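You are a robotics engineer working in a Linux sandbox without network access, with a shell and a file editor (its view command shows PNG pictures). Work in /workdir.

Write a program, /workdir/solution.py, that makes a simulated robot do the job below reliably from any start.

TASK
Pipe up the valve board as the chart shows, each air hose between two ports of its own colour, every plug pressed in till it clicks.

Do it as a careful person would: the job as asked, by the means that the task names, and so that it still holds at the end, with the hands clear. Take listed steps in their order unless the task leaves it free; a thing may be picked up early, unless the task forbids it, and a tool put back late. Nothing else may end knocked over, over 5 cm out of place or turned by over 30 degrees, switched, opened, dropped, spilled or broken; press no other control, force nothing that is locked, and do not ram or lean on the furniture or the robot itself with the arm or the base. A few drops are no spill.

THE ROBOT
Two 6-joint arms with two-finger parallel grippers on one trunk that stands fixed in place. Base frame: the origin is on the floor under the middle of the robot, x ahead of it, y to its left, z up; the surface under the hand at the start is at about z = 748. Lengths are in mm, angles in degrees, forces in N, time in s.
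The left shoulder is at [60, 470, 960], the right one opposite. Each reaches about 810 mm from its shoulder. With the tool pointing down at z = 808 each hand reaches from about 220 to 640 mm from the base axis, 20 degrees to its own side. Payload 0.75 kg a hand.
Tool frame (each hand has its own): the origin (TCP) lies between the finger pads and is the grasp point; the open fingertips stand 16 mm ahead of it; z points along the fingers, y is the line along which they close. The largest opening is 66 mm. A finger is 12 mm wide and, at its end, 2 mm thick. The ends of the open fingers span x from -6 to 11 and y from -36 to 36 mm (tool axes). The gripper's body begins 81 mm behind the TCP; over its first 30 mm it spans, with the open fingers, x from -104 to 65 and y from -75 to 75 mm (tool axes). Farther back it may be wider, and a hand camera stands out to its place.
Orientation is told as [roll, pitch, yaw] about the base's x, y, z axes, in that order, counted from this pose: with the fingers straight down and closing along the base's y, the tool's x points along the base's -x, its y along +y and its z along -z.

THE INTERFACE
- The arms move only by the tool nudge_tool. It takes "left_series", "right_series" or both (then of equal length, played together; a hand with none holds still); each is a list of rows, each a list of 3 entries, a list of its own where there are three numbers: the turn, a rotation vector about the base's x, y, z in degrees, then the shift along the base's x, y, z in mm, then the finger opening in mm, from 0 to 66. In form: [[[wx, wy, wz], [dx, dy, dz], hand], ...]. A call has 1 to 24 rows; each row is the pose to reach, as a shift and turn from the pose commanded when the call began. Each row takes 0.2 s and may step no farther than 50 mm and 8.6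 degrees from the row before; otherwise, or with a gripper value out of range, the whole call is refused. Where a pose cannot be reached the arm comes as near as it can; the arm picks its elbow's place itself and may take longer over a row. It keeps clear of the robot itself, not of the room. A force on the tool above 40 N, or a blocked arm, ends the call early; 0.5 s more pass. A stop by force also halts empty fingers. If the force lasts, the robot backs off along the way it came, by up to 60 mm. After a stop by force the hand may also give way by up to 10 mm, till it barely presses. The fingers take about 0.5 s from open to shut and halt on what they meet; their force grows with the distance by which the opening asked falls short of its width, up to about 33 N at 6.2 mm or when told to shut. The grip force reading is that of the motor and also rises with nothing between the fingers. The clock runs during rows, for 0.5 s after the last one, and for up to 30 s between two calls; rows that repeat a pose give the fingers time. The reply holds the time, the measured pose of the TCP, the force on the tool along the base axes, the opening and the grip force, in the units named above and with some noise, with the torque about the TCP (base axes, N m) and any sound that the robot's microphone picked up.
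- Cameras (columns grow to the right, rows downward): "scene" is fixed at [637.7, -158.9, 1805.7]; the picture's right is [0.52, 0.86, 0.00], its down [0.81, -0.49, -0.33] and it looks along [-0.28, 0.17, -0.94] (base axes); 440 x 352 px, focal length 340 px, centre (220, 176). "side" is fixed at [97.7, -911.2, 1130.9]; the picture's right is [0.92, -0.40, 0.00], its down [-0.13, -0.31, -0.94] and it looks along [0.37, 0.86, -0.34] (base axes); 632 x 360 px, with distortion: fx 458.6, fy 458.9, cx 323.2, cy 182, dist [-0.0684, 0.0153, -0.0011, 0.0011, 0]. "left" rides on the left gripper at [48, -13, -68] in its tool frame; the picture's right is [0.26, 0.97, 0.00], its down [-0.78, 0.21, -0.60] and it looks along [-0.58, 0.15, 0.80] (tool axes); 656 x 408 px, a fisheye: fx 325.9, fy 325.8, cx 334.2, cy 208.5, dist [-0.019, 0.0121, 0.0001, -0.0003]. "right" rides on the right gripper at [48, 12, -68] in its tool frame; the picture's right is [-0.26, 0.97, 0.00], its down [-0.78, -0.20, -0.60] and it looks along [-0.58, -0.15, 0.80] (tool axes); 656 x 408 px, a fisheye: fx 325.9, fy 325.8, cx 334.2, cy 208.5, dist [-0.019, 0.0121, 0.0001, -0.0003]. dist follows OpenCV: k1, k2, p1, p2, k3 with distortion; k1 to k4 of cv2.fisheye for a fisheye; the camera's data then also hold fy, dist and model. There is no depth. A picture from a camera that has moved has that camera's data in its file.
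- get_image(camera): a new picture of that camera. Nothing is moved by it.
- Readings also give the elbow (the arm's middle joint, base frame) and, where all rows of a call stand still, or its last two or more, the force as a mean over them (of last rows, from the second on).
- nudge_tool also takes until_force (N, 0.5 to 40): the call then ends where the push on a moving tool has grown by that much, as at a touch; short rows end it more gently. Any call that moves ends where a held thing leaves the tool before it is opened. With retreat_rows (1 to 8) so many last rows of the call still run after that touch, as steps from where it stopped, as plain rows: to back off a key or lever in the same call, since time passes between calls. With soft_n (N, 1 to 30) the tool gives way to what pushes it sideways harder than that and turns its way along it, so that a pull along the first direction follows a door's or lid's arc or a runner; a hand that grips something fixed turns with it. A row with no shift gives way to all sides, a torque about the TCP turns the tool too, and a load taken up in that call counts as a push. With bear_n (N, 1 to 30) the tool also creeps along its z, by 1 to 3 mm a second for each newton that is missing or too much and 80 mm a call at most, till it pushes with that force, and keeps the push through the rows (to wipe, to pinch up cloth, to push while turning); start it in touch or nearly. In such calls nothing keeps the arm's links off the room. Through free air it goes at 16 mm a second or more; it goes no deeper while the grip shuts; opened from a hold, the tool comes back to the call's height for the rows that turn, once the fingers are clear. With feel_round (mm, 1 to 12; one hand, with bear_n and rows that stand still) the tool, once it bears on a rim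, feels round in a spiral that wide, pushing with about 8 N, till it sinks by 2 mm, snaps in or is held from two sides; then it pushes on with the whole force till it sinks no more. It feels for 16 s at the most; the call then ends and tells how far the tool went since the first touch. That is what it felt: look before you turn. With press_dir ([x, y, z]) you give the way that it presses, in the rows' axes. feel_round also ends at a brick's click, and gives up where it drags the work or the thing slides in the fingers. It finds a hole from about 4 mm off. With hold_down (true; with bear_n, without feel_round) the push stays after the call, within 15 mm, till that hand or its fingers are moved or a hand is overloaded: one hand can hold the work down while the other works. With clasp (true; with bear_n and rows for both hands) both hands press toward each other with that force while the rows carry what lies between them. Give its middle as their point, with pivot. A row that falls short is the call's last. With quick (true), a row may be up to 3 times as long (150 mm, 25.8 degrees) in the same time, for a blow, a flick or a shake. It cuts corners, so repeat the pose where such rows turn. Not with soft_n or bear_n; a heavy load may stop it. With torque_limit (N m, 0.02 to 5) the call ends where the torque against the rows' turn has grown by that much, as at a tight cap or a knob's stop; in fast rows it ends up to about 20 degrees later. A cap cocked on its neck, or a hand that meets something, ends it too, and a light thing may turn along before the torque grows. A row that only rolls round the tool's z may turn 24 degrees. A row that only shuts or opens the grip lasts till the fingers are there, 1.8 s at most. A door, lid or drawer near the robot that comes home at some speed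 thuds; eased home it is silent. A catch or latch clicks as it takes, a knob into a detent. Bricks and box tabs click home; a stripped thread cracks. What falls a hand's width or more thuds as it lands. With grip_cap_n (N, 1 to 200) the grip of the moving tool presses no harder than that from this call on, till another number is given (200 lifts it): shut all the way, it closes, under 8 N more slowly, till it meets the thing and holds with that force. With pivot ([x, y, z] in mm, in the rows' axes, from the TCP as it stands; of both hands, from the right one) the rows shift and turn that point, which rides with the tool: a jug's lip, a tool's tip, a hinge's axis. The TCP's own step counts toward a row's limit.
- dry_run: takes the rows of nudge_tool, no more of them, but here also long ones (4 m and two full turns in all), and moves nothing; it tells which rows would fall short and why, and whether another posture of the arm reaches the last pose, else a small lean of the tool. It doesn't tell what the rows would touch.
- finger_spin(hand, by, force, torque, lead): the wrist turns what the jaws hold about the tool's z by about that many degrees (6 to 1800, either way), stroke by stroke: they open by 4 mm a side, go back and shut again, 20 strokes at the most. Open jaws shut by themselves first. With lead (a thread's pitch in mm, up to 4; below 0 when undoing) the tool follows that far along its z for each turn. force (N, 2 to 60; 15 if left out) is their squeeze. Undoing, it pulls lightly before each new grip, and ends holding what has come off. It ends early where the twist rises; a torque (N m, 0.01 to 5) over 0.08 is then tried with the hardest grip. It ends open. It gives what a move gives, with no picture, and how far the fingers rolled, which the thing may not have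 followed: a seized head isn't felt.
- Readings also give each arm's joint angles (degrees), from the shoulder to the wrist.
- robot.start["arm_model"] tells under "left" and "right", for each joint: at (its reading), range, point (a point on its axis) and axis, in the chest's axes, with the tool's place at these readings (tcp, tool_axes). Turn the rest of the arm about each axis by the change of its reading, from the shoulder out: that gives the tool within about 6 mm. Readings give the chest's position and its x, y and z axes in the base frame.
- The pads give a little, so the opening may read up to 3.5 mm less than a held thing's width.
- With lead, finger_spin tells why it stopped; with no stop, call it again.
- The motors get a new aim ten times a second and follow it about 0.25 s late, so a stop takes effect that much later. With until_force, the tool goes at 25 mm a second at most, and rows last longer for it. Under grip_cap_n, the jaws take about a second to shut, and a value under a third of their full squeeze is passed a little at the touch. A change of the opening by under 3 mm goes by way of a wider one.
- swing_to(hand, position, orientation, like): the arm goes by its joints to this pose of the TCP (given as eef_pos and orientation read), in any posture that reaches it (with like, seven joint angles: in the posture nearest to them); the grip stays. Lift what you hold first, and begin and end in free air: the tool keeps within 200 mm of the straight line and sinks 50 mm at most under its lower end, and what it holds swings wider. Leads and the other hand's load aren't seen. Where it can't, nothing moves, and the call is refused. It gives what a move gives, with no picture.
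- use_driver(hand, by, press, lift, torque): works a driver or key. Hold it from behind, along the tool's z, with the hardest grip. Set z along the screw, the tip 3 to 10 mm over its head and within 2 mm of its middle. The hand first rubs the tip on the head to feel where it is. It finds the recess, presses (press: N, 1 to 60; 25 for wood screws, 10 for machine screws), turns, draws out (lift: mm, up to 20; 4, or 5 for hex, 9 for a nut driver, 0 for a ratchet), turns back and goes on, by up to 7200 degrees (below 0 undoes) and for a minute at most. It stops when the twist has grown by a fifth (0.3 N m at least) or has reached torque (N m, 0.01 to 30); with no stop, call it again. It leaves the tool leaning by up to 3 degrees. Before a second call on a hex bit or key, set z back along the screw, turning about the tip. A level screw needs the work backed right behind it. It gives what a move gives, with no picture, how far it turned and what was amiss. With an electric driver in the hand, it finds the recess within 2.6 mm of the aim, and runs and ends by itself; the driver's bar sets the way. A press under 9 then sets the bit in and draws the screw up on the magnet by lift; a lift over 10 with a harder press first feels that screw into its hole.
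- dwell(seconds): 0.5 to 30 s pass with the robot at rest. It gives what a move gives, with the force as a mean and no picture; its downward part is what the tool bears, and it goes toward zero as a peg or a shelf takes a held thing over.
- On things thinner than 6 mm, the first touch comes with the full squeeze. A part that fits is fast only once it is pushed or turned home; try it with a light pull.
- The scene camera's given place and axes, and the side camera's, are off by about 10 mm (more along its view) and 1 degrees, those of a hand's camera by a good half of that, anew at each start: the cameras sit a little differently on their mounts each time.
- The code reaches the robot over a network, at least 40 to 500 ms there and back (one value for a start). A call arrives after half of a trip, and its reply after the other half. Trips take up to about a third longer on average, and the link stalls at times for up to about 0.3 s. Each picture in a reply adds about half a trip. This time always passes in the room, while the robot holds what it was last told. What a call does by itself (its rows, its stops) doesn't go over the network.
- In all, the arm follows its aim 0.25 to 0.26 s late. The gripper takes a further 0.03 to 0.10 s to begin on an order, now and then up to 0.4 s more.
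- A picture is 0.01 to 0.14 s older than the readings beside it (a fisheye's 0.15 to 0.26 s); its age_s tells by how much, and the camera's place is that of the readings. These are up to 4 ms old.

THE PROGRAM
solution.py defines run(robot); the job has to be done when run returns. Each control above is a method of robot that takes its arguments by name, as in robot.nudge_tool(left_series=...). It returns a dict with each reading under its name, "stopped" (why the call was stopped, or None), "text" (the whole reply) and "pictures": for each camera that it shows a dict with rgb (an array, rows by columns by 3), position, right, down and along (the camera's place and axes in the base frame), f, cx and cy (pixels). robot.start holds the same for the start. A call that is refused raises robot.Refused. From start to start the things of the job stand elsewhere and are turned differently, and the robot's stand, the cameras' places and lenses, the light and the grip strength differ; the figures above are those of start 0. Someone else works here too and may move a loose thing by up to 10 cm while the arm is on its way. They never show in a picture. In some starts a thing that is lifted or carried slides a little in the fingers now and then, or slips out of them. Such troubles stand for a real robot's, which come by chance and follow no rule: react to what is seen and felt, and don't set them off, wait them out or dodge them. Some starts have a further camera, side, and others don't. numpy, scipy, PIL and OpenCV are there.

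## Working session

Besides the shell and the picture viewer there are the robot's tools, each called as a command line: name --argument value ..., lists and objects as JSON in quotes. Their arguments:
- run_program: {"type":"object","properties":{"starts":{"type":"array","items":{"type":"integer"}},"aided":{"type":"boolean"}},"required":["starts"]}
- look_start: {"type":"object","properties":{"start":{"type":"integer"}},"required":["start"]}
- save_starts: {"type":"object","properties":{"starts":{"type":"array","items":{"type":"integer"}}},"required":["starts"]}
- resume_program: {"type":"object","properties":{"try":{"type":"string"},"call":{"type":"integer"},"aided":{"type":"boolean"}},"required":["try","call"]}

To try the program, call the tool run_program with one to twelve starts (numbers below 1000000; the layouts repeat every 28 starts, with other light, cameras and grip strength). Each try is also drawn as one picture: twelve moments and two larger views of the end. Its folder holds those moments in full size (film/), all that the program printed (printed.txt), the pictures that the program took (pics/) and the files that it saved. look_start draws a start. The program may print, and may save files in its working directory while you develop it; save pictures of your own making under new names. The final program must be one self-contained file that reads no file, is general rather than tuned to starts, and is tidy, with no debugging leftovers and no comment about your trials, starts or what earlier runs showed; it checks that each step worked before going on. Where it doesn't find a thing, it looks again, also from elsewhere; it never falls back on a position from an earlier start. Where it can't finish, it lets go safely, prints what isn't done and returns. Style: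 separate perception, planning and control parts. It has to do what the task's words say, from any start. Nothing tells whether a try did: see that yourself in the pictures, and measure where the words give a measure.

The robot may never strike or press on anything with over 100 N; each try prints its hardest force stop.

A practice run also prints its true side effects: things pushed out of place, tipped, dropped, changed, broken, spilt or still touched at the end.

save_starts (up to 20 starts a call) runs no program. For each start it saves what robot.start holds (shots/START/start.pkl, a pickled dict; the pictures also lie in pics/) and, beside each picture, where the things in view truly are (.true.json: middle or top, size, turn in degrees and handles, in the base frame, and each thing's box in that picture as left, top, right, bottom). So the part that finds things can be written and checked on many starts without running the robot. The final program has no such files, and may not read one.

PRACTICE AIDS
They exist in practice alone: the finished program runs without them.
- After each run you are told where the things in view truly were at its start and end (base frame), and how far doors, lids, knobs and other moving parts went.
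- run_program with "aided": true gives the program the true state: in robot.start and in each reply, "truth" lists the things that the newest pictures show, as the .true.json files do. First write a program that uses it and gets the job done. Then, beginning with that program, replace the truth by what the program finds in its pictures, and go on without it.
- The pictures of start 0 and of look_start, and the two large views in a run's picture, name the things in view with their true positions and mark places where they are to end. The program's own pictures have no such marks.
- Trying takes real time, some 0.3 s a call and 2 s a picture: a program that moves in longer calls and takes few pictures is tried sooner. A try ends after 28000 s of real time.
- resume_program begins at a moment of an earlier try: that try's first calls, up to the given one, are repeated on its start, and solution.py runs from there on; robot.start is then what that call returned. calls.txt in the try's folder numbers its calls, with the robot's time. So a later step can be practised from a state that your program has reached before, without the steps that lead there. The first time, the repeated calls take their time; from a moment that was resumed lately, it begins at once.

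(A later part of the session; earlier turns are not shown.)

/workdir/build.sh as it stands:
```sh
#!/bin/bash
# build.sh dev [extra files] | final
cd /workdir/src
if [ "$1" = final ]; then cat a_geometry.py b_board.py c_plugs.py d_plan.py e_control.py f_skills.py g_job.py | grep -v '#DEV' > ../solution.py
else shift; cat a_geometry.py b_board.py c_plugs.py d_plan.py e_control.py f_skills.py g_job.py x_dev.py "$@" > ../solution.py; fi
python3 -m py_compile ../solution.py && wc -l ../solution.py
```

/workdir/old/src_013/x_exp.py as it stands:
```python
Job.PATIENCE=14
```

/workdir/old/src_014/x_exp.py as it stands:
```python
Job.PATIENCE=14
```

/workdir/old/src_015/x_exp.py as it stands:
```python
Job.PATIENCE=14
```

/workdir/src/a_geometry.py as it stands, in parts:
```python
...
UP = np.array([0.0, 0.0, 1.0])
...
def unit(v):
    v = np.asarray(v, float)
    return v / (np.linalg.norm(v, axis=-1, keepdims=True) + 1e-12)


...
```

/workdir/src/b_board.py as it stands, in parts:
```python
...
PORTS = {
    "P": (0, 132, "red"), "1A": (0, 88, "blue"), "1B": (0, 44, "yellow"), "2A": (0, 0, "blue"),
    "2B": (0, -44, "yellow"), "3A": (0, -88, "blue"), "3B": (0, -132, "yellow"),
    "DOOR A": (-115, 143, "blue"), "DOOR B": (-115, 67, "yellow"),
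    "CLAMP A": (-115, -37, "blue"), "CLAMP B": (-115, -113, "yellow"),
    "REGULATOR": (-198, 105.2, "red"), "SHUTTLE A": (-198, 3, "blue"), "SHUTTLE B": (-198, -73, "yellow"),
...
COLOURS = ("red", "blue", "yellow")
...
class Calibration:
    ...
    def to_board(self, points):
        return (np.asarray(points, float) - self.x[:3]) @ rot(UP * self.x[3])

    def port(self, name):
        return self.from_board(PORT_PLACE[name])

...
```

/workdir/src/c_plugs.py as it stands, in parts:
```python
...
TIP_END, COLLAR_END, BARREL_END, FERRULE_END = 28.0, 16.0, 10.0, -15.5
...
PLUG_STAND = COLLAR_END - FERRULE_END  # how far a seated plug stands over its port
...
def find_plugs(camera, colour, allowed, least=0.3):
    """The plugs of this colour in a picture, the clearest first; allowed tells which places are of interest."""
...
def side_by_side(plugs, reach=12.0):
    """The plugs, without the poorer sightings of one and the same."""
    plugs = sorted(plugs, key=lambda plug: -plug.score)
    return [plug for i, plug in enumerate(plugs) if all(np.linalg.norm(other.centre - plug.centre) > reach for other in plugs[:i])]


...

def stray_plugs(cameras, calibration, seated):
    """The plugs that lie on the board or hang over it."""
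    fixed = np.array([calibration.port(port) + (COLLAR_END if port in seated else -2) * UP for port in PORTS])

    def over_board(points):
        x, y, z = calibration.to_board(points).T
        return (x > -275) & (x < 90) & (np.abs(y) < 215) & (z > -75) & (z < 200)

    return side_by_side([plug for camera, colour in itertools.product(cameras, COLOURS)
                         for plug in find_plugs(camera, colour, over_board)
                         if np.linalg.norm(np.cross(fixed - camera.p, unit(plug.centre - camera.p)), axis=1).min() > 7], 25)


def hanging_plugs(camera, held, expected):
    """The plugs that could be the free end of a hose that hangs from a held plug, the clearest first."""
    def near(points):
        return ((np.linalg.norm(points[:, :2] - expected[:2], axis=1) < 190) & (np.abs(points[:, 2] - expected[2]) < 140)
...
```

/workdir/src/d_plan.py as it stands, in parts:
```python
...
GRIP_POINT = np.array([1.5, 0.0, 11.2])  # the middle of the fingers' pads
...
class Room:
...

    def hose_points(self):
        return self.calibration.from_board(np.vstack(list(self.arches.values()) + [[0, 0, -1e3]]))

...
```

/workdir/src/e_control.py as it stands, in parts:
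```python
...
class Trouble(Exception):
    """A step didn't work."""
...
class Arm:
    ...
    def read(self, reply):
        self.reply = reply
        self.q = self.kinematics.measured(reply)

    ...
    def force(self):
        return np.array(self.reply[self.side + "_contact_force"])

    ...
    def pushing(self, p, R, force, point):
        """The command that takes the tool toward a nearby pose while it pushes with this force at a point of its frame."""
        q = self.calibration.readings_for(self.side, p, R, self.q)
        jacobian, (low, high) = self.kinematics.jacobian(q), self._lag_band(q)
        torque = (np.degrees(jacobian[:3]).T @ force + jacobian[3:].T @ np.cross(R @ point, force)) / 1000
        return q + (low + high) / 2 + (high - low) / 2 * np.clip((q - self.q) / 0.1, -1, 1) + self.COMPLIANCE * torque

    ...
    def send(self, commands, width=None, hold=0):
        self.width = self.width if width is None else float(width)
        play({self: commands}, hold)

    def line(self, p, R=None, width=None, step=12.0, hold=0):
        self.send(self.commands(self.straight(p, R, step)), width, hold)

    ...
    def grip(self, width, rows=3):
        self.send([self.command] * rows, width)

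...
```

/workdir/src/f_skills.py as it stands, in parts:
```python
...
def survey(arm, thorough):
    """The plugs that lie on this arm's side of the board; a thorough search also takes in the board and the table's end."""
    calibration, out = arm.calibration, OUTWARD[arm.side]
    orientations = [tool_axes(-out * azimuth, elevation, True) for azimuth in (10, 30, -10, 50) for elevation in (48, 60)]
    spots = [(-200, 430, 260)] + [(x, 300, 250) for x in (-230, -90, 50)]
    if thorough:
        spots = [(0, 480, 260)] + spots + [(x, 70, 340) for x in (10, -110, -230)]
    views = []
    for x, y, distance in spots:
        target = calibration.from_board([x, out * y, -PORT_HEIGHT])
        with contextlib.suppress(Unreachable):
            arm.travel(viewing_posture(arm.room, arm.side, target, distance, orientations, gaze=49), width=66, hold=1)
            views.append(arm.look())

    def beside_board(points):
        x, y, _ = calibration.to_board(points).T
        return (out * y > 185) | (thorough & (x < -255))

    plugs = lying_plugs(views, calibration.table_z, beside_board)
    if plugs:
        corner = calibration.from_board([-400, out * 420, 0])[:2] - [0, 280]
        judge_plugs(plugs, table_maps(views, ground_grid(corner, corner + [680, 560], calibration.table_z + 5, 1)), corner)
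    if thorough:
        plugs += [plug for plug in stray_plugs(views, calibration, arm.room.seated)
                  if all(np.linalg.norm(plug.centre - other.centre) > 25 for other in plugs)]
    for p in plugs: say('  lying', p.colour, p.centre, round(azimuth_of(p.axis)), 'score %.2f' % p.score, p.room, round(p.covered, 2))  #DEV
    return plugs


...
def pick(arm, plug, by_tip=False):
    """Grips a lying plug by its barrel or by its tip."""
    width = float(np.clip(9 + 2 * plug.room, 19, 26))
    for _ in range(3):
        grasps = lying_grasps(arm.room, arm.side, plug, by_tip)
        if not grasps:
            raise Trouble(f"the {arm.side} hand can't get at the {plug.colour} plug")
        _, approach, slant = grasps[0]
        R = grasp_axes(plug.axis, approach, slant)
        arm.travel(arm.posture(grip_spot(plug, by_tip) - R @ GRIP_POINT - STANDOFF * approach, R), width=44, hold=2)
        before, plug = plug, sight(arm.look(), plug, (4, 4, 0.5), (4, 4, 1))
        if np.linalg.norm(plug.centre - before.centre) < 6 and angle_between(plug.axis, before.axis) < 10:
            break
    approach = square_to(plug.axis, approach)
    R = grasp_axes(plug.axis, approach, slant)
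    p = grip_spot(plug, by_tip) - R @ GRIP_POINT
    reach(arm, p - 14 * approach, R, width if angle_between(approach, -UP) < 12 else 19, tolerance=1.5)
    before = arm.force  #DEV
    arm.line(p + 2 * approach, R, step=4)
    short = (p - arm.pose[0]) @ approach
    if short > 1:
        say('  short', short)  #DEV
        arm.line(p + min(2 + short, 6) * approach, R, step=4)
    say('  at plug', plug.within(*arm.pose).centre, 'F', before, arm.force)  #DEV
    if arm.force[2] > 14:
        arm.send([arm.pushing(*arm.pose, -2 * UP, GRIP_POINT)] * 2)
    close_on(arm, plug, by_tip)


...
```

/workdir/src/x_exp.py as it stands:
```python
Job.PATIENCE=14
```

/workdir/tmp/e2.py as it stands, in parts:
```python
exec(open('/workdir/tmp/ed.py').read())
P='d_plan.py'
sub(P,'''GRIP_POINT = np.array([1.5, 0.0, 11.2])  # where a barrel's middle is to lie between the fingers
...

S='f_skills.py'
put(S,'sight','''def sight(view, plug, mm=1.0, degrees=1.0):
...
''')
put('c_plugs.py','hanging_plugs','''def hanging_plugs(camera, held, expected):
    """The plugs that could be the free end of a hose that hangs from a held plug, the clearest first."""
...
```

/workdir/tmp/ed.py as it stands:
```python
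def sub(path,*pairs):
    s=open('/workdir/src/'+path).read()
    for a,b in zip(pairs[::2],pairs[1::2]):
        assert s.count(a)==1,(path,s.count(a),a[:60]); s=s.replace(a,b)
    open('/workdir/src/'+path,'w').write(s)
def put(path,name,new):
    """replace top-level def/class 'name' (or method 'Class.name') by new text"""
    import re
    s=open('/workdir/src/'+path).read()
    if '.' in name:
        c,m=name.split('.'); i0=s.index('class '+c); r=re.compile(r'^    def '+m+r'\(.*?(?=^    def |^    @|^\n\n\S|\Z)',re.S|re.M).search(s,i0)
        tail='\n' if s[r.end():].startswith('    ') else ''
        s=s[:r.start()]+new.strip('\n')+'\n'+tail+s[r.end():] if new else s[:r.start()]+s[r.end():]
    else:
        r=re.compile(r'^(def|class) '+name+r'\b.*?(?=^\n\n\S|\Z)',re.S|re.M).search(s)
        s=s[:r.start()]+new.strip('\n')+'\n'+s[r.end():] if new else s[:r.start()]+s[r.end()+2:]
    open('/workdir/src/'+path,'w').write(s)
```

```bash
cd /workdir; cat > tmp/e1.py <<'E'
exec(open('/workdir/tmp/ed.py').read())
put('c_plugs.py','stray_plugs','''
def stray_plugs(cameras, calibration, seated):
    """The plugs that lie on the board or hang over it; what lines up with a port or a seated plug isn't one."""
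    fixed = [(calibration.port(port) - 2 * UP, 7) for port in PORTS]
    fixed += [(calibration.port(port) + height * UP, 13) for port in seated for height in (COLLAR_END, PLUG_STAND)]

    def over_board(points):
        x, y, z = calibration.to_board(points).T
        return (x > -275) & (x < 90) & (np.abs(y) < 215) & (z > -75) & (z < 200)

    def distinct(camera, plug):
        return all(np.linalg.norm(np.cross(place - camera.p, unit(plug.centre - camera.p))) > reach for place, reach in fixed)

    return side_by_side([plug for camera, colour in itertools.product(cameras, COLOURS)
                         for plug in find_plugs(camera, colour, over_board) if distinct(camera, plug)], 25)
''')
sub('d_plan.py','''    def hose_points(self):''','''    def is_seated(self, plug):
        """Whether a plug that has been seen is one of those that stand in the ports."""
        return any(np.linalg.norm(plug.centre - self.calibration.port(port) - COLLAR_END * UP) < 14 for port in self.seated)

    def hose_points(self):''')
sub('f_skills.py',
'''        if np.linalg.norm(plug.centre - before.centre) < 6 and''','''        if arm.room.is_seated(plug):
            raise Trouble(f"that {plug.colour} plug isn't loose")
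        if np.linalg.norm(plug.centre - before.centre) < 6 and''',
'''    arm.line(p + 2 * approach, R, step=4)''','''    arm.line(p + 1.3 * approach, R, step=4)''',
'''min(2 + short, 6)''','''min(1 + short, 5)''',
'''    if arm.force[2] > 14:
        arm.send([arm.pushing(*arm.pose, -2 * UP, GRIP_POINT)] * 2)
''','''    if arm.force[2] > 11:
        arm.send([arm.pushing(*arm.pose, np.zeros(3), GRIP_POINT)] * 2)
    arm.grip(15, rows=1)
''')
E
python3 tmp/e1.py; grep -n "COLLAR_END\b.*=\|PLUG_STAND.*=\|SEATED_DEPTH.*=" src/*.py; W=200 tmp/L 017_start37 133 198 'reach miss\|push \|lying'
```

```text
src/c_plugs.py:8:TIP_END, COLLAR_END, BARREL_END, FERRULE_END = 28.0, 16.0, 10.0, -15.5
src/c_plugs.py:11:SEATED_DEPTH = TIP_END - COLLAR_END
src/c_plugs.py:12:PLUG_STAND = COLLAR_END - FERRULE_END  # how far a seated plug stands over its port
[133 339s] choice 1.7 ('2B', 'DOOR B') right [291.07 -337.16 747.52]
[133 339s] choice 2.8 ('2B', 'DOOR B') right [545.28 -290.51 745.27]
[133 339s] choice 3.4 ('2B', 'DOOR B') right [588.76 -275.04 745.06]
[133 339s] LINK ('2B', 'DOOR B') ('right', 'left') right [291.07 -337.16 747.52]
[135 347s] sight [290.41 -336.38 747.27] [-0.46 0.88 0.1] moved [-0.66 0.78 -0.26] score 0.82 0 truth ([6.8, 0.5, -0.2], 96)
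[137 352s] at plug [4.18 0.18 12.17] F [-7.7 -1.6 6.8] [-8.3 -2.8 12.2]
[138 354s] closed 12.8 33.6
[139 354s] hold [4.13 0.08 10.97] [54.31 -0.29] tip [26.87 -0. 27.3] score 0.66 w 12.8
[146 376s] snared 0
[152 392s] hanging [334.94 -30.47 1173.33] [0.9 -0.05 -0.43] score 0.25 rel [-3.12 99.35 -39.68] truth ([-14.1, -74.1, 24.5], 24)
[152 392s] TROUBLE the yellow hose has a loop in it
[166 428s] hanging [370.42 -21.9 1114.92] [-0.31 0.2 -0.93] score 0.67 rel [30.32 108.06 -96.14] truth ([5.3, -0.9, 0.4], 21)
[168 432s] sight [372.38 -26.01 1114.69] [-0.32 0.17 -0.93] moved [1.97 -4.11 -0.23] score 0.70 0 truth ([3.5, 3.5, 0.7], 21)
[169 432s] sight [372.59 -26.51 1114.52] [-0.32 0.17 -0.93] moved [0.2 -0.5 -0.17] score 0.75 0 truth ([3.3, 4.0, 0.9], 21)
[169 432s] grasp -22 cost 2.8 toward -16 slant 55
[171 437s] sight [372.93 -24.74 1114.45] [-0.34 0.17 -0.93] moved [0.34 1.77 -0.06] score 0.60 0 truth ([3.1, 2.2, 0.9], 21)
[175 443s] sight [371.31 -24.41 1115.09] [-0.39 0.17 -0.91] moved [-1.62 0.33 0.64] score 0.77 0 truth ([5.2, 1.8, 0.1], 21)
[176 444s] TROUBLE the left arm can't go straight there
[186 461s] hanging [370.42 -21.71 1120.01] [-0.32 0.2 -0.93] score 0.71 rel [29.95 108.26 -98.74] truth ([5.4, -1.1, 0.3], 21)
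[188 465s] sight [371.84 -24.79 1120.37] [-0.31 0.19 -0.93] moved [1.41 -3.08 0.36] score 0.78 0 truth ([4.0, 2.1, 0.0], 21)
[189 465s] sight [372.41 -25.51 1120.19] [-0.32 0.17 -0.93] moved [0.57 -0.72 -0.18] score 0.76 0 truth ([3.5, 3.0, 0.2], 21)
[189 465s] grasp -28 cost 2.8 toward -15 slant 55
[191 470s] sight [372.47 -24.01 1119.92] [-0.34 0.17 -0.93] moved [0.06 1.5 -0.27] score 0.59 0 truth ([3.6, 1.5, 0.4], 21)
[195 475s] sight [371.51 -23.62 1120.28] [-0.37 0.18 -0.91] moved [-0.96 0.39 0.36] score 0.69 0 truth ([4.8, 1.0, -0.1], 21)
[196 478s] closed 11.9 32.8
[197 478s] hold [5.13 -0.18 9.34] [57.64 -0.66] tip [28.78 -0.35 24.33] score 0.58 w 11.9
[198 484s] awkward left DOOR B 0.7 0.5 True
[198 484s] awkward right 2B 0.1 0.1 True
[198 484s] entry [(0.0), (-0.7), (-1.3), (-2.0), (-2.7)]
[198 484s] SEAT right 2B 80
[198 484s] goal right [-15. -129. 70.] az 80 el 36 q [17. 34. 96. 74. 48. -117.]
[198 484s] goal left [-150. 81. 180.] az -40 el 55 q [58. 17. 90. -16. 39. 25.]
```

```bash
cd /workdir; echo "Job.PATIENCE=20" > src/x_exp.py; ./build.sh dev x_exp.py; OMP_NUM_THREADS=1 python3 tmp/fk.py 2
```

```text
2418 ../solution.py
All 7 hoses are plugged in as the chart shows.
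2
   128s
   [557 953s] END cpu 128
```

run_program --starts '[57,58,60,61,64,66,71,73,74,77,82,83]' --aided true

```text
start 57: the program ran to its end; ended at 1449 s after 683 calls; force stops 0; side effects: none; picture: runs/018_start57/film.png
truly, at the start (base frame, mm): red air hose middle [347.0, 337.0, 745.0]; red hose plug middle [297.0, 228.0, 746.0], turned -15.0 degrees; red hose plug middle [338.0, 218.0, 746.0], turned -21.0 degrees; blue air hose middle [383.0, 364.0, 747.0]; blue hose plug middle [438.0, 259.0, 746.0], turned 41.0 degrees; blue hose plug middle [460.0, 276.0, 746.0], turned 28.0 degrees; yellow air hose middle [354.0, -440.0, 744.0]; yellow hose plug middle [395.0, -327.0, 746.0], turned -31.0 degrees; yellow hose plug middle [434.0, -350.0, 746.0], turned -31.0 degrees; blue air hose middle [457.0, -398.0, 749.0]; blue hose plug middle [440.0, -283.0, 746.0], turned 1.0 degrees; blue hose plug middle [486.0, -282.0, 746.0], turned 2.0 degrees; yellow air hose middle [530.0, 321.0, 744.0]; yellow hose plug middle [509.0, 203.0, 746.0], turned 1.0 degrees; yellow hose plug middle [555.0, 204.0, 746.0], turned 1.0 degrees; blue air hose middle [598.0, 344.0, 744.0]
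truly, at the end (base frame, mm): red air hose middle [486.0, 58.0, 910.0]; red hose plug middle [582.0, 82.0, 803.0], turned 124.0 degrees; red hose plug middle [385.0, 55.0, 803.0], turned -134.0 degrees; blue air hose middle [476.0, 8.0, 902.0]; blue hose plug middle [385.0, -47.0, 803.0], turned 45.0 degrees; blue hose plug middle [582.0, 38.0, 803.0], turned 111.0 degrees; yellow air hose middle [512.0, -159.0, 899.0]; yellow hose plug middle [468.0, -163.0, 803.0], turned 62.0 degrees; yellow hose plug middle [582.0, -182.0, 803.0], turned 119.0 degrees; blue air hose middle [542.0, -112.0, 915.0]; blue hose plug middle [583.0, -138.0, 803.0], turned 118.0 degrees; blue hose plug middle [469.0, -87.0, 803.0], turned 22.0 degrees; yellow air hose middle [521.0, -50.0, 914.0]; yellow hose plug middle [468.0, 17.0, 803.0], turned -169.0 degrees; yellow hose plug middle [583.0, -94.0, 803.0], turned -65.0 degrees; blue air hose middle [513.0, 10.0, 910.0]
Trying again: the left hand lost its hold.
All 7 hoses are plugged in as the chart shows.

start 58: the program ran to its end; ended at 1291 s after 621 calls; force stops 0; side effects: none; picture: runs/018_start58/film.png
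truly, at the start (base frame, mm): red air hose middle [324.0, 426.0, 744.0]; red hose plug middle [279.0, 315.0, 746.0], turned -11.0 degrees; red hose plug middle [324.0, 306.0, 746.0], turned -11.0 degrees; blue air hose middle [404.0, 396.0, 744.0]; blue hose plug middle [372.0, 281.0, 746.0], turned -5.0 degrees; blue hose plug middle [418.0, 278.0, 746.0], turned -5.0 degrees; yellow air hose middle [317.0, -290.0, 744.0]; yellow hose plug middle [327.0, -170.0, 746.0], turned -16.0 degrees; yellow hose plug middle [371.0, -183.0, 746.0], turned -16.0 degrees; blue air hose middle [402.0, -329.0, 744.0]; blue hose plug middle [421.0, -211.0, 746.0], turned -20.0 degrees; blue hose plug middle [464.0, -227.0, 746.0], turned -20.0 degrees; yellow air hose middle [477.0, 414.0, 744.0]; yellow hose plug middle [469.0, 294.0, 746.0], turned 7.0 degrees; yellow hose plug middle [514.0, 300.0, 746.0], turned 7.0 degrees; blue air hose middle [621.0, 402.0, 744.0]
truly, at the end (base frame, mm): red air hose middle [440.0, 154.0, 907.0]; red hose plug middle [533.0, 182.0, 803.0], turned 126.0 degrees; red hose plug middle [335.0, 155.0, 803.0], turned -112.0 degrees; blue air hose middle [468.0, 114.0, 911.0]; blue hose plug middle [418.0, 193.0, 803.0], turned 159.0 degrees; blue hose plug middle [533.0, 50.0, 803.0], turned -100.0 degrees; yellow air hose middle [437.0, 40.0, 905.0]; yellow hose plug middle [533.0, 94.0, 803.0], turned 91.0 degrees; yellow hose plug middle [335.0, -23.0, 803.0], turned 81.0 degrees; blue air hose middle [490.0, 7.0, 913.0]; blue hose plug middle [533.0, -38.0, 803.0], turned 124.0 degrees; blue hose plug middle [418.0, 13.0, 803.0], turned -7.0 degrees; yellow air hose middle [475.0, 53.0, 911.0]; yellow hose plug middle [533.0,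 6.0, 803.0], turned 150.0 degrees; yellow hose plug middle [418.0, 117.0, 803.0], turned -163.0 degrees; blue air hose middle [445.0, 80.0, 904.0]
All 7 hoses are plugged in as the chart shows.

start 60: the program ran to its end; ended at 1244 s after 654 calls; force stops 0; side effects: none; picture: runs/018_start60/film.png
truly, at the start (base frame, mm): red air hose middle [263.0, 324.0, 744.0]; red hose plug middle [249.0, 205.0, 746.0], turned 4.0 degrees; red hose plug middle [295.0, 208.0, 746.0], turned 4.0 degrees; blue air hose middle [363.0, 327.0, 744.0]; blue hose plug middle [369.0, 208.0, 746.0], turned 14.0 degrees; blue hose plug middle [414.0, 219.0, 746.0], turned 14.0 degrees; yellow air hose middle [268.0, -401.0, 744.0]; yellow hose plug middle [252.0, -283.0, 746.0], turned -4.0 degrees; yellow hose plug middle [298.0, -286.0, 746.0], turned -4.0 degrees; blue air hose middle [457.0, -419.0, 744.0]; blue hose plug middle [411.0, -308.0, 746.0], turned 12.0 degrees; blue hose plug middle [456.0, -299.0, 746.0], turned 12.0 degrees; yellow air hose middle [480.0, 336.0, 744.0]; yellow hose plug middle [470.0, 217.0, 746.0], turned 6.0 degrees; yellow hose plug middle [516.0, 220.0, 746.0], turned 7.0 degrees; blue air hose middle [559.0, 332.0, 744.0]
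truly, at the end (base frame, mm): red air hose middle [428.0, 76.0, 903.0]; red hose plug middle [335.0, 55.0, 803.0], turned 22.0 degrees; red hose plug middle [533.0, 82.0, 803.0], turned 119.0 degrees; blue air hose middle [456.0, 8.0, 906.0]; blue hose plug middle [533.0, -50.0, 803.0], turned 139.0 degrees; blue hose plug middle [418.0, 93.0, 803.0], turned 131.0 degrees; yellow air hose middle [434.0, -49.0, 900.0]; yellow hose plug middle [533.0, -6.0, 803.0], turned 106.0 degrees; yellow hose plug middle [335.0, -123.0, 803.0], turned 10.0 degrees; blue air hose middle [472.0, -113.0, 912.0]; blue hose plug middle [418.0, -87.0, 803.0], turned -178.0 degrees; blue hose plug middle [533.0, -138.0, 803.0], turned 118.0 degrees; yellow air hose middle [473.0, -47.0, 915.0]; yellow hose plug middle [418.0, 17.0, 803.0], turned -158.0 degrees; yellow hose plug middle [533.0, -94.0, 803.0], turned -58.0 degrees; blue air hose middle [440.0, -15.0, 907.0]
Trying again: the right hand pushes the hose away.
All 7 hoses are plugged in as the chart shows.

start 61: the program ran to its end; ended at 1551 s after 664 calls; force stops 1, the hardest at 40 N; side effects: none; picture: runs/018_start61/film.png
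truly, at the start (base frame, mm): red air hose middle [396.0, 348.0, 750.0]; red hose plug middle [300.0, 283.0, 747.0], turned 117.0 degrees; red hose plug middle [342.0, 247.0, 748.0], turned 168.0 degrees; blue air hose middle [410.0, 370.0, 746.0]; blue hose plug middle [398.0, 252.0, 747.0], turned -1.0 degrees; blue hose plug middle [425.0, 253.0, 746.0], turned -3.0 degrees; yellow air hose middle [353.0, -364.0, 744.0]; yellow hose plug middle [301.0, -256.0, 746.0], turned 15.0 degrees; yellow hose plug middle [345.0, -244.0, 746.0], turned 15.0 degrees; blue air hose middle [439.0, -392.0, 744.0]; blue hose plug middle [412.0, -275.0, 746.0], turned 2.0 degrees; blue hose plug middle [458.0, -274.0, 746.0], turned 2.0 degrees; yellow air hose middle [503.0, 356.0, 744.0]; yellow hose plug middle [472.0, 240.0, 746.0], turned -4.0 degrees; yellow hose plug middle [518.0, 237.0, 746.0], turned -4.0 degrees; blue air hose middle [575.0, 352.0, 744.0]
truly, at the end (base frame, mm): red air hose middle [433.0, 124.0, 899.0]; red hose plug middle [532.0, 132.0, 803.0], turned -57.0 degrees; red hose plug middle [335.0, 105.0, 803.0], turned -83.0 degrees; blue air hose middle [423.0, 55.0, 900.0]; blue hose plug middle [335.0, 3.0, 803.0], turned 34.0 degrees; blue hose plug middle [532.0, 88.0, 803.0], turned 123.0 degrees; yellow air hose middle [442.0, -24.0, 905.0]; yellow hose plug middle [335.0, -73.0, 803.0], turned 19.0 degrees; yellow hose plug middle [532.0, 44.0, 804.0], turned -33.0 degrees; blue air hose middle [487.0, -54.0, 916.0]; blue hose plug middle [533.0, -88.0, 803.0], turned 118.0 degrees; blue hose plug middle [418.0, -37.0, 803.0], turned 3.0 degrees; yellow air hose middle [465.0, 12.0, 914.0]; yellow hose plug middle [418.0, 67.0,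 803.0], turned -169.0 degrees; yellow hose plug middle [533.0, -44.0, 803.0], turned -52.0 degrees; blue air hose middle [514.0, 74.0, 859.0]
Trying again: stopped in row 3 (left hand): the force on the tool passed its limit at 40 N (the readings are from after the stop); the commanded pose is now the measured one.
Clicked in, but not seen afterwards: the plugs in 2B, 3B, DOOR B, SHUTTLE B.
All 7 hoses are plugged in as the chart shows.

start 64: the program ran to its end; ended at 1270 s after 641 calls; force stops 0; side effects: none; picture: runs/018_start64/film.png
truly, at the start (base frame, mm): red air hose middle [259.0, 378.0, 744.0]; red hose plug middle [273.0, 259.0, 746.0], turned 18.0 degrees; red hose plug middle [317.0, 273.0, 746.0], turned 18.0 degrees; blue air hose middle [400.0, 363.0, 744.0]; blue hose plug middle [371.0, 247.0, 746.0], turned -3.0 degrees; blue hose plug middle [417.0, 245.0, 746.0], turned -3.0 degrees; yellow air hose middle [304.0, -387.0, 744.0]; yellow hose plug middle [287.0, -268.0, 746.0], turned -3.0 degrees; yellow hose plug middle [333.0, -271.0, 746.0], turned -3.0 degrees; blue air hose middle [384.0, -337.0, 744.0]; blue hose plug middle [375.0, -218.0, 746.0], turned -7.0 degrees; blue hose plug middle [421.0, -223.0, 746.0], turned -7.0 degrees; yellow air hose middle [468.0, 387.0, 744.0]; yellow hose plug middle [456.0, 268.0, 746.0], turned 5.0 degrees; yellow hose plug middle [501.0, 272.0, 746.0], turned 5.0 degrees; blue air hose middle [604.0, 299.0, 744.0]
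truly, at the end (base frame, mm): red air hose middle [429.0, 128.0, 900.0]; red hose plug middle [335.0, 105.0, 803.0], turned 76.0 degrees; red hose plug middle [533.0, 132.0, 803.0], turned 113.0 degrees; blue air hose middle [455.0, 58.0, 906.0]; blue hose plug middle [533.0, 0.0, 803.0], turned 128.0 degrees; blue hose plug middle [418.0, 143.0, 803.0], turned 131.0 degrees; yellow air hose middle [469.0, -143.0, 905.0]; yellow hose plug middle [418.0, -112.0, 803.0], turned 175.0 degrees; yellow hose plug middle [533.0, -132.0, 803.0], turned 118.0 degrees; blue air hose middle [484.0, -53.0, 917.0]; blue hose plug middle [533.0, -88.0, 803.0], turned 118.0 degrees; blue hose plug middle [418.0, -37.0, 803.0], turned -2.0 degrees; yellow air hose middle [473.0, 3.0, 915.0]; yellow hose plug middle [418.0, 67.0, 803.0], turned -158.0 degrees; yellow hose plug middle [533.0, -44.0, 803.0], turned -61.0 degrees; blue air hose middle [439.0, 36.0, 907.0]
All 7 hoses are plugged in as the chart shows.

start 66: the program ran to its end; ended at 1229 s after 593 calls; force stops 0; side effects: none; picture: runs/018_start66/film.png
truly, at the start (base frame, mm): red air hose middle [288.0, 392.0, 744.0]; red hose plug middle [272.0, 274.0, 746.0], turned 3.0 degrees; red hose plug middle [318.0, 276.0, 746.0], turned 3.0 degrees; blue air hose middle [436.0, 410.0, 745.0]; blue hose plug middle [388.0, 304.0, 746.0], turned -14.0 degrees; blue hose plug middle [412.0, 294.0, 746.0], turned -21.0 degrees; yellow air hose middle [374.0, -351.0, 744.0]; yellow hose plug middle [331.0, -239.0, 746.0], turned 10.0 degrees; yellow hose plug middle [377.0, -231.0, 746.0], turned 10.0 degrees; blue air hose middle [435.0, -284.0, 744.0]; blue hose plug middle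 [409.0, -167.0, 746.0], turned 2.0 degrees; blue hose plug middle [455.0, -166.0, 746.0], turned 2.0 degrees; yellow air hose middle [443.0, 424.0, 748.0]; yellow hose plug middle [478.0, 313.0, 746.0], turned -168.0 degrees; yellow hose plug middle [503.0, 327.0, 747.0], turned -150.0 degrees; blue air hose middle [567.0, 390.0, 744.0]
truly, at the end (base frame, mm): red air hose middle [439.0, 155.0, 907.0]; red hose plug middle [533.0, 182.0, 803.0], turned 122.0 degrees; red hose plug middle [335.0, 155.0, 803.0], turned -109.0 degrees; blue air hose middle [432.0, 102.0, 899.0]; blue hose plug middle [533.0, 138.0, 803.0], turned -58.0 degrees; blue hose plug middle [336.0, 53.0, 803.0], turned -102.0 degrees; yellow air hose middle [474.0, 68.0, 915.0]; yellow hose plug middle [533.0, 6.0, 803.0], turned 109.0 degrees; yellow hose plug middle [418.0, 117.0, 803.0], turned 34.0 degrees; blue air hose middle [468.0, -27.0, 908.0]; blue hose plug middle [418.0, 13.0, 803.0], turned -177.0 degrees; blue hose plug middle [533.0, -38.0, 803.0], turned 119.0 degrees; yellow air hose middle [451.0, 19.0, 899.0]; yellow hose plug middle [335.0, -23.0, 803.0], turned 60.0 degrees; yellow hose plug middle [533.0, 94.0, 803.0], turned -82.0 degrees; blue air hose middle [467.0, 111.0, 910.0]
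All 7 hoses are plugged in as the chart shows.

start 71: the program ran to its end; ended at 1243 s after 670 calls; force stops 0; side effects: none; picture: runs/018_start71/film.png
truly, at the start (base frame, mm): red air hose middle [331.0, 307.0, 744.0]; red hose plug middle [263.0, 209.0, 746.0], turned -24.0 degrees; red hose plug middle [305.0, 190.0, 746.0], turned -24.0 degrees; blue air hose middle [422.0, 305.0, 744.0]; blue hose plug middle [375.0, 198.0, 746.0], turned -11.0 degrees; blue hose plug middle [413.0, 184.0, 746.0], turned -14.0 degrees; yellow air hose middle [339.0, -439.0, 744.0]; yellow hose plug middle [316.0, -322.0, 746.0], turned 0.0 degrees; yellow hose plug middle [362.0, -321.0, 746.0], turned 0.0 degrees; blue air hose middle [500.0, -387.0, 749.0]; blue hose plug middle [439.0, -286.0, 747.0], turned -146.0 degrees; blue hose plug middle [466.0, -279.0, 748.0], turned -163.0 degrees; yellow air hose middle [506.0, 287.0, 744.0]; yellow hose plug middle [471.0, 172.0, 746.0], turned -5.0 degrees; yellow hose plug middle [516.0, 168.0, 746.0], turned -7.0 degrees; blue air hose middle [575.0, 288.0, 744.0]
truly, at the end (base frame, mm): red air hose middle [439.0, 53.0, 908.0]; red hose plug middle [533.0, 82.0, 803.0], turned 148.0 degrees; red hose plug middle [335.0, 55.0, 803.0], turned -149.0 degrees; blue air hose middle [465.0, 14.0, 910.0]; blue hose plug middle [418.0, 93.0, 803.0], turned 148.0 degrees; blue hose plug middle [532.0, -50.0, 803.0], turned -86.0 degrees; yellow air hose middle [486.0, -161.0, 916.0]; yellow hose plug middle [533.0, -182.0, 803.0], turned 115.0 degrees; yellow hose plug middle [418.0, -162.0, 803.0], turned 1.0 degrees; blue air hose middle [438.0, -13.0, 907.0]; blue hose plug middle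 [533.0, 38.0, 803.0], turned 102.0 degrees; blue hose plug middle [335.0, -47.0, 803.0], turned -160.0 degrees; yellow air hose middle [472.0, -48.0, 915.0]; yellow hose plug middle [418.0, 17.0, 803.0], turned -165.0 degrees; yellow hose plug middle [533.0, -94.0, 803.0], turned -54.0 degrees; blue air hose middle [484.0, -106.0, 916.0]
Trying again: the plug didn't click into SHUTTLE A.
Trying again: the plug has turned in the right hand.
All 7 hoses are plugged in as the chart shows.

start 73: the program ran to its end; ended at 809 s after 400 calls; force stops 0; side effects: none; picture: runs/018_start73/film.png
truly, at the start (base frame, mm): red air hose middle [391.0, 412.0, 746.0]; red hose plug middle [357.0, 288.0, 746.0], turned -1.0 degrees; red hose plug middle [479.0, 314.0, 747.0], turned 22.0 degrees; blue air hose middle [424.0, 340.0, 744.0]; blue hose plug middle [359.0, 238.0, 746.0], turned -20.0 degrees; blue hose plug middle [411.0, 220.0, 746.0], turned -17.0 degrees; yellow air hose middle [411.0, -346.0, 744.0]; yellow hose plug middle [383.0, -230.0, 746.0], turned 2.0 degrees; yellow hose plug middle [429.0, -228.0, 746.0], turned 2.0 degrees; blue air hose middle [498.0, -402.0, 744.0]; blue hose plug middle [475.0, -285.0, 746.0], turned 1.0 degrees; blue hose plug middle [521.0, -284.0, 746.0], turned 0.0 degrees; yellow air hose middle [513.0, 387.0, 744.0]; yellow hose plug middle [505.0, 268.0, 746.0], turned 7.0 degrees; yellow hose plug middle [551.0, 273.0, 746.0], turned 7.0 degrees; blue air hose middle [704.0, 350.0, 744.0]
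truly, at the end (base frame, mm): red air hose middle [391.0, 412.0, 746.0]; red hose plug middle [357.0, 288.0, 746.0], turned -1.0 degrees; red hose plug middle [475.0, 312.0, 747.0], turned 20.0 degrees; blue air hose middle [424.0, 340.0, 744.0]; blue hose plug middle [359.0, 238.0, 746.0], turned -20.0 degrees; blue hose plug middle [411.0, 219.0, 746.0], turned -17.0 degrees; yellow air hose middle [411.0, -346.0, 744.0]; yellow hose plug middle [383.0, -230.0, 746.0], turned 2.0 degrees; yellow hose plug middle [429.0, -228.0, 746.0], turned 2.0 degrees; blue air hose middle [553.0, 87.0, 900.0]; blue hose plug middle [583.0, 0.0, 803.0], turned 106.0 degrees; blue hose plug middle [468.0, 143.0, 803.0], turned -78.0 degrees; yellow air hose middle [542.0, 31.0, 911.0]; yellow hose plug middle [468.0, 67.0, 803.0], turned -131.0 degrees; yellow hose plug middle [583.0, -44.0, 803.0], turned -40.0 degrees; blue air hose middle [516.0, -74.0, 885.0]
Trying again: the plug has turned in the left hand.
Trying again: the left arm can't go straight there.
Trying again: the left arm can't go straight there.
Trying again: the left arm can't go straight there.
Trying again: the left arm can't go straight there.
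Trying again: the left arm can't go straight there.
Trying again: the left arm can't go straight there.
Trying again: the left arm can't go straight there.
Trying again: the left arm can't go straight there.
Trying again: the left arm can't go straight there.
Not done: the red hose from P to REGULATOR.
Not done: the blue hose from 1A to SHUTTLE A.
Not done: the yellow hose from 1B to SHUTTLE B.
Not done: the blue hose from 3A to CLAMP A.
Not done: the yellow hose from 3B to CLAMP B.

start 74: the program ran to its end; ended at 1485 s after 737 calls; force stops 0; side effects: none; picture: runs/018_start74/film.png
truly, at the start (base frame, mm): red air hose middle [258.0, 318.0, 744.0]; red hose plug middle [259.0, 198.0, 746.0], turned 11.0 degrees; red hose plug middle [304.0, 207.0, 746.0], turned 11.0 degrees; blue air hose middle [360.0, 297.0, 744.0]; blue hose plug middle [357.0, 177.0, 746.0], turned 10.0 degrees; blue hose plug middle [402.0, 185.0, 746.0], turned 10.0 degrees; yellow air hose middle [254.0, -413.0, 744.0]; yellow hose plug middle [257.0, -293.0, 746.0], turned -13.0 degrees; yellow hose plug middle [302.0, -303.0, 746.0], turned -13.0 degrees; blue air hose middle [456.0, -392.0, 744.0]; blue hose plug middle [417.0, -278.0, 746.0], turned 9.0 degrees; blue hose plug middle [461.0, -273.0, 746.0], turned 9.0 degrees; yellow air hose middle [432.0, 294.0, 744.0]; yellow hose plug middle [451.0, 176.0, 746.0], turned 20.0 degrees; yellow hose plug middle [494.0, 191.0, 746.0], turned 20.0 degrees; blue air hose middle [510.0, 326.0, 744.0]
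truly, at the end (base frame, mm): red air hose middle [429.0, 72.0, 901.0]; red hose plug middle [335.0, 55.0, 803.0], turned 71.0 degrees; red hose plug middle [532.0, 82.0, 803.0], turned 111.0 degrees; blue air hose middle [426.0, 3.0, 900.0]; blue hose plug middle [335.0, -47.0, 803.0], turned 54.0 degrees; blue hose plug middle [532.0, 38.0, 803.0], turned 119.0 degrees; yellow air hose middle [435.0, -50.0, 901.0]; yellow hose plug middle [533.0, -6.0, 803.0], turned 108.0 degrees; yellow hose plug middle [335.0, -123.0, 803.0], turned 19.0 degrees; blue air hose middle [471.0, -114.0, 912.0]; blue hose plug middle [418.0, -87.0, 803.0], turned -172.0 degrees; blue hose plug middle [533.0, -138.0, 803.0], turned 119.0 degrees; yellow air hose middle [472.0, -48.0, 915.0]; yellow hose plug middle [418.0, 17.0, 803.0], turned -165.0 degrees; yellow hose plug middle [533.0, -94.0, 803.0], turned -58.0 degrees; blue air hose middle [459.0, 8.0, 908.0]
Trying again: the yellow hose doesn't hang free.
Trying again: the yellow hose doesn't hang free.
Trying again: the yellow hose doesn't hang free.
Trying again: the yellow hose doesn't hang free.
All 7 hoses are plugged in as the chart shows.

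start 77: the program ran to its end; ended at 1213 s after 590 calls; force stops 0; side effects: none; picture: runs/018_start77/film.png
truly, at the start (base frame, mm): red air hose middle [327.0, 405.0, 744.0]; red hose plug middle [291.0, 291.0, 746.0], turned -7.0 degrees; red hose plug middle [337.0, 286.0, 746.0], turned -7.0 degrees; blue air hose middle [420.0, 439.0, 744.0]; blue hose plug middle [380.0, 326.0, 746.0], turned -8.0 degrees; blue hose plug middle [425.0, 319.0, 746.0], turned -8.0 degrees; yellow air hose middle [338.0, -305.0, 744.0]; yellow hose plug middle [295.0, -193.0, 746.0], turned 9.0 degrees; yellow hose plug middle [341.0, -186.0, 746.0], turned 9.0 degrees; blue air hose middle [493.0, -313.0, 744.0]; blue hose plug middle [421.0, -217.0, 746.0], turned 26.0 degrees; blue hose plug middle [463.0, -197.0, 746.0], turned 26.0 degrees; yellow air hose middle [485.0, 403.0, 744.0]; yellow hose plug middle [462.0, 285.0, 746.0], turned 0.0 degrees; yellow hose plug middle [508.0, 285.0, 746.0], turned 0.0 degrees; blue air hose middle [568.0, 459.0, 744.0]
truly, at the end (base frame, mm): red air hose middle [439.0, 157.0, 908.0]; red hose plug middle [533.0, 182.0, 803.0], turned 122.0 degrees; red hose plug middle [335.0, 155.0, 803.0], turned -113.0 degrees; blue air hose middle [463.0, 111.0, 909.0]; blue hose plug middle [533.0, 50.0, 803.0], turned 121.0 degrees; blue hose plug middle [418.0, 193.0, 803.0], turned 130.0 degrees; yellow air hose middle [484.0, -63.0, 917.0]; yellow hose plug middle [533.0, -82.0, 803.0], turned 118.0 degrees; yellow hose plug middle [418.0, -63.0, 803.0], turned 27.0 degrees; blue air hose middle [468.0, -18.0, 910.0]; blue hose plug middle [418.0, 13.0, 803.0], turned -178.0 degrees; blue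 hose plug middle [533.0, -38.0, 803.0], turned 119.0 degrees; yellow air hose middle [468.0, 58.0, 915.0]; yellow hose plug middle [418.0, 117.0, 803.0], turned -158.0 degrees; yellow hose plug middle [533.0, 6.0, 803.0], turned -70.0 degrees; blue air hose middle [427.0, 102.0, 899.0]
All 7 hoses are plugged in as the chart shows.

start 82: the program ran to its end; ended at 1439 s after 722 calls; force stops 0; side effects: none; picture: runs/018_start82/film.png
truly, at the start (base frame, mm): red air hose middle [290.0, 403.0, 744.0]; red hose plug middle [294.0, 283.0, 746.0], turned 13.0 degrees; red hose plug middle [339.0, 293.0, 746.0], turned 13.0 degrees; blue air hose middle [401.0, 368.0, 744.0]; blue hose plug middle [380.0, 251.0, 746.0], turned 1.0 degrees; blue hose plug middle [426.0, 252.0, 746.0], turned 1.0 degrees; yellow air hose middle [352.0, -345.0, 744.0]; yellow hose plug middle [331.0, -227.0, 746.0], turned -1.0 degrees; yellow hose plug middle [377.0, -228.0, 746.0], turned -1.0 degrees; blue air hose middle [451.0, -369.0, 744.0]; blue hose plug middle [422.0, -252.0, 746.0], turned 3.0 degrees; blue hose plug middle [468.0, -250.0, 746.0], turned 3.0 degrees; yellow air hose middle [485.0, 353.0, 744.0]; yellow hose plug middle [462.0, 235.0, 746.0], turned 0.0 degrees; yellow hose plug middle [508.0, 235.0, 746.0], turned 0.0 degrees; blue air hose middle [592.0, 341.0, 744.0]
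truly, at the end (base frame, mm): red air hose middle [428.0, 130.0, 899.0]; red hose plug middle [335.0, 105.0, 803.0], turned 84.0 degrees; red hose plug middle [532.0, 132.0, 803.0], turned 119.0 degrees; blue air hose middle [440.0, 30.0, 905.0]; blue hose plug middle [533.0, 88.0, 803.0], turned 123.0 degrees; blue hose plug middle [335.0, 3.0, 803.0], turned -138.0 degrees; yellow air hose middle [431.0, 3.0, 898.0]; yellow hose plug middle [533.0, 44.0, 803.0], turned 102.0 degrees; yellow hose plug middle [335.0, -73.0, 803.0], turned 43.0 degrees; blue air hose middle [472.0, -65.0, 911.0]; blue hose plug middle [418.0, -37.0, 803.0], turned 169.0 degrees; blue hose plug middle [533.0, -88.0, 803.0], turned 118.0 degrees; yellow air hose middle [475.0, 1.0, 910.0]; yellow hose plug middle [533.0, -44.0, 803.0], turned 120.0 degrees; yellow hose plug middle [418.0, 67.0, 803.0], turned -121.0 degrees; blue air hose middle [520.0, 93.0, 854.0]
Trying again: the plug didn't click into DOOR B.
Trying again: the plug has turned in the left hand.
Trying again: the left hand lost its hold.
All 7 hoses are plugged in as the chart shows.

start 83: the program ran to its end; ended at 2396 s after 1055 calls; force stops 0; side effects: air blue hose3 is still touched; picture: runs/018_start83/film.png
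truly, at the start (base frame, mm): red air hose middle [291.0, 308.0, 744.0]; red hose plug middle [271.0, 190.0, 746.0], turned 2.0 degrees; red hose plug middle [317.0, 191.0, 746.0], turned 1.0 degrees; blue air hose middle [382.0, 295.0, 744.0]; blue hose plug middle [362.0, 177.0, 746.0], turned 2.0 degrees; blue hose plug middle [408.0, 179.0, 746.0], turned 2.0 degrees; yellow air hose middle [384.0, -419.0, 745.0]; yellow hose plug middle [280.0, -350.0, 746.0], turned 44.0 degrees; yellow hose plug middle [350.0, -300.0, 746.0], turned 29.0 degrees; blue air hose middle [435.0, -418.0, 747.0]; blue hose plug middle [460.0, -300.0, 747.0], turned -24.0 degrees; blue hose plug middle [476.0, -310.0, 746.0], turned -10.0 degrees; yellow air hose middle [446.0, 332.0, 744.0]; yellow hose plug middle [457.0, 212.0, 746.0], turned 16.0 degrees; yellow hose plug middle [501.0, 225.0, 746.0], turned 16.0 degrees; blue air hose middle [599.0, 342.0, 744.0]
truly, at the end (base frame, mm): red air hose middle [291.0, 308.0, 744.0]; red hose plug middle [271.0, 190.0, 746.0], turned 2.0 degrees; red hose plug middle [317.0, 191.0, 746.0], turned 1.0 degrees; blue air hose middle [486.0, -112.0, 916.0]; blue hose plug middle [418.0, -87.0, 803.0], turned -169.0 degrees; blue hose plug middle [533.0, -138.0, 803.0], turned -71.0 degrees; yellow air hose middle [446.0, -74.0, 904.0]; yellow hose plug middle [335.0, -123.0, 803.0], turned 30.0 degrees; yellow hose plug middle [533.0, -6.0, 803.0], turned -50.0 degrees; blue air hose middle [306.0, 367.0, 1103.0]; blue hose plug middle [326.0, 397.0, 986.0], turned 164.0 degrees; blue hose plug middle [265.0, 339.0, 991.0], turned 143.0 degrees; yellow air hose middle [466.0, -43.0, 915.0]; yellow hose plug middle [418.0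, 17.0, 803.0], turned -159.0 degrees; yellow hose plug middle [533.0, -94.0, 803.0], turned -60.0 degrees; blue air hose middle [462.0, 9.0, 909.0]
Trying again: the blue hose came up tangled.
Trying again: the blue hose came up tangled.
Trying again: the blue hose came up tangled.
Trying again: the blue hose came up tangled.
Trying again: the left hand missed the blue hose.
Trying again: no hose is to be had.
Trying again: the blue plug isn't where it was.
Trying again: the blue plug isn't where it was.
Trying again: the blue plug isn't where it was.
Trying again: the blue plug isn't where it was.
Trying again: something holds the left arm back.
Trying again: the blue plug isn't where it was.
Trying again: the blue plug isn't where it was.
Not done: the red hose from P to REGULATOR.
Not done: the blue hose from 1A to SHUTTLE A.
```

```bash
cd /workdir; tmp/S 018_start73 | cut -c1-400; W=200 tmp/L 018_start73 300 400 'reach miss\|push \|lying' | head -60
```

```text
== 018_start73
57 LINK (2A, DOOR A) (right, left) right  483.48 -294.5 747.21 | 86 r:2A@80 | 101 l:DOOR A@-80 | 130 
 2B rl from l(512,277) | 165 r:2B@80 | 180 l:DOOR B@-10 | 216 
 3A rl from l(637,268) | 246 r:3A@90 | 261 l:CLAMP A@-10 | 266 !! the plug has turned in the left hand | 292 !! the left arm cant go straight there | 307 !! the left arm cant go straight there | 318 !! the left arm cant go straight there | 329 !! the left arm cant go straight there | 340 !! the left arm cant go straight there | 351 !! the left arm cant go straight there | 363 !! the left arm cant 
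[301 640s] grasp -83 cost 4.8 toward -83 slant 55
[303 645s] sight [455.34 -152.11 1018.77] [-0.05 -0.08 -1.] moved [1.27 3.15 0.71] score 0.75 0 truth ([128.1, 152.8, -206.8], 0)
[307 649s] sight [455.63 -152.42 1019.21] [-0.06 -0.06 -1.] moved [0.29 -0.31 0.44] score 0.62 0 truth ([127.9, 153.0, -207.2], 0)
[307 649s] TROUBLE the left arm can't go straight there
[313 659s] offer [-139. -168. 205.] az 80 el 20 q [17. 14. 110. 88. 58. -119.]
[316 663s] grasp -84 cost 4.9 toward -83 slant 55
[318 669s] sight [454.75 -152.01 1020.67] [-0.05 -0.06 -1.] moved [-1.07 3.52 0.67] score 0.76 0 truth ([128.7, 152.5, -208.7], 0)
[318 669s] TROUBLE the left arm can't go straight there
[324 678s] offer [-139. -168. 205.] az 80 el 20 q [17. 14. 110. 88. 58. -119.]
[327 682s] grasp -81 cost 5.0 toward -83 slant 55
[329 687s] sight [456.46 -151.61 1019.79] [-0.05 -0.06 -1.] moved [1.24 3.9 0.35] score 0.76 0 truth ([127.0, 152.1, -207.8], 0)
[329 687s] TROUBLE the left arm can't go straight there
[335 697s] offer [-139. -168. 205.] az 80 el 20 q [17. 14. 110. 88. 58. -119.]
[338 701s] grasp -85 cost 4.9 toward -83 slant 55
[340 707s] sight [454.27 -152.16 1019.82] [-0.05 -0.07 -1.] moved [-0.82 2.99 1.14] score 0.75 0 truth ([129.2, 152.8, -207.9], 0)
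[340 707s] TROUBLE the left arm can't go straight there
[346 716s] offer [-139. -168. 205.] az 80 el 20 q [17. 14. 110. 88. 58. -119.]
[349 720s] grasp -85 cost 4.9 toward -83 slant 55
[351 726s] sight [455.75 -150.84 1018.78] [-0.05 -0.06 -1.] moved [1.22 4.36 0.88] score 0.73 0 truth ([127.7, 151.4, -206.8], 0)
[351 726s] TROUBLE the left arm can't go straight there
[357 736s] offer [-139. -168. 205.] az 80 el 20 q [17. 14. 110. 88. 58. -119.]
[360 740s] grasp -85 cost 5.2 toward -83 slant 55
[362 746s] sight [454.64 -153.24 1018.94] [-0.05 -0.1 -0.99] moved [-0.9 2.44 1.07] score 0.77 0 truth ([128.8, 154.1, -207.0], 0)
[363 748s] TROUBLE the left arm can't go straight there
[369 757s] offer [-139. -168. 205.] az 80 el 20 q [17. 14. 110. 88. 58. -119.]
[372 761s] grasp -83 cost 4.8 toward -83 slant 55
[374 766s] sight [456.45 -150.9 1019.57] [-0.05 -0.08 -1.] moved [1.9 4.21 0.45] score 0.72 0 truth ([127.0, 151.6, -207.6], 0)
[378 771s] sight [456.12 -150.22 1019.95] [-0.04 -0.07 -1.] moved [-0.33 0.68 0.37] score 0.61 0 truth ([127.3, 150.8, -208.0], 0)
[378 771s] TROUBLE the left arm can't go straight there
[384 780s] offer [-139. -168. 205.] az 80 el 20 q [17. 14. 110. 88. 58. -119.]
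[387 784s] grasp -84 cost 4.9 toward -83 slant 55
[389 790s] sight [454.08 -152.63 1019.71] [-0.05 -0.08 -1.] moved [-0.81 3.36 0.91] score 0.75 0 truth ([129.4, 153.4, -207.7], 0)
[390 792s] TROUBLE the left arm can't go straight there
[397 803s] TEXT ['heard: thud']
[400 809s] END cpu 146
```

```bash
cd /workdir; grep -B7 "TROUBLE" runs/018_start61/log.txt | sed 's/  */ /g' | cut -c1-200
```

```text
[361 876s] push 7 tip [ 0.06 -0.3 -5.79] F [8.9, -25.9, -1.7] w 10.8 ['snap']
[362 877s] push 10 tip [-1.04 -0.23 -7.75] F [-6.3, 13.7, 12.7] w 10.8 ['snap']
[363 878s] TEXT ['heard: snap']
[363 878s] push 12 tip [ -0.63 -0.01 -11.56] F [2.7, -12.2, 12.0] w 10.8 ['snap']
[364 880s] push 17 tip [ -0.56 -0.34 -12.37] F [4.3, -16.1, 18.9] w 10.8 ['snap']
[365 881s] push 2 tip [ -0.32 -0.05 -12.12] F [-3.2, -1.3, 8.2] w 10.8 ['snap']
[367 884s] TEXT ['stopped in row 3 (left hand): the force on the tool passed its limit at 40 N (the readings are from after the stop); the commanded pose is now the measured one']
[369 886s] TROUBLE stopped in row 3 (left hand): the force on the tool passed its limit at 40 N (the readings are from after the stop); the commanded pose is now the measured one
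```

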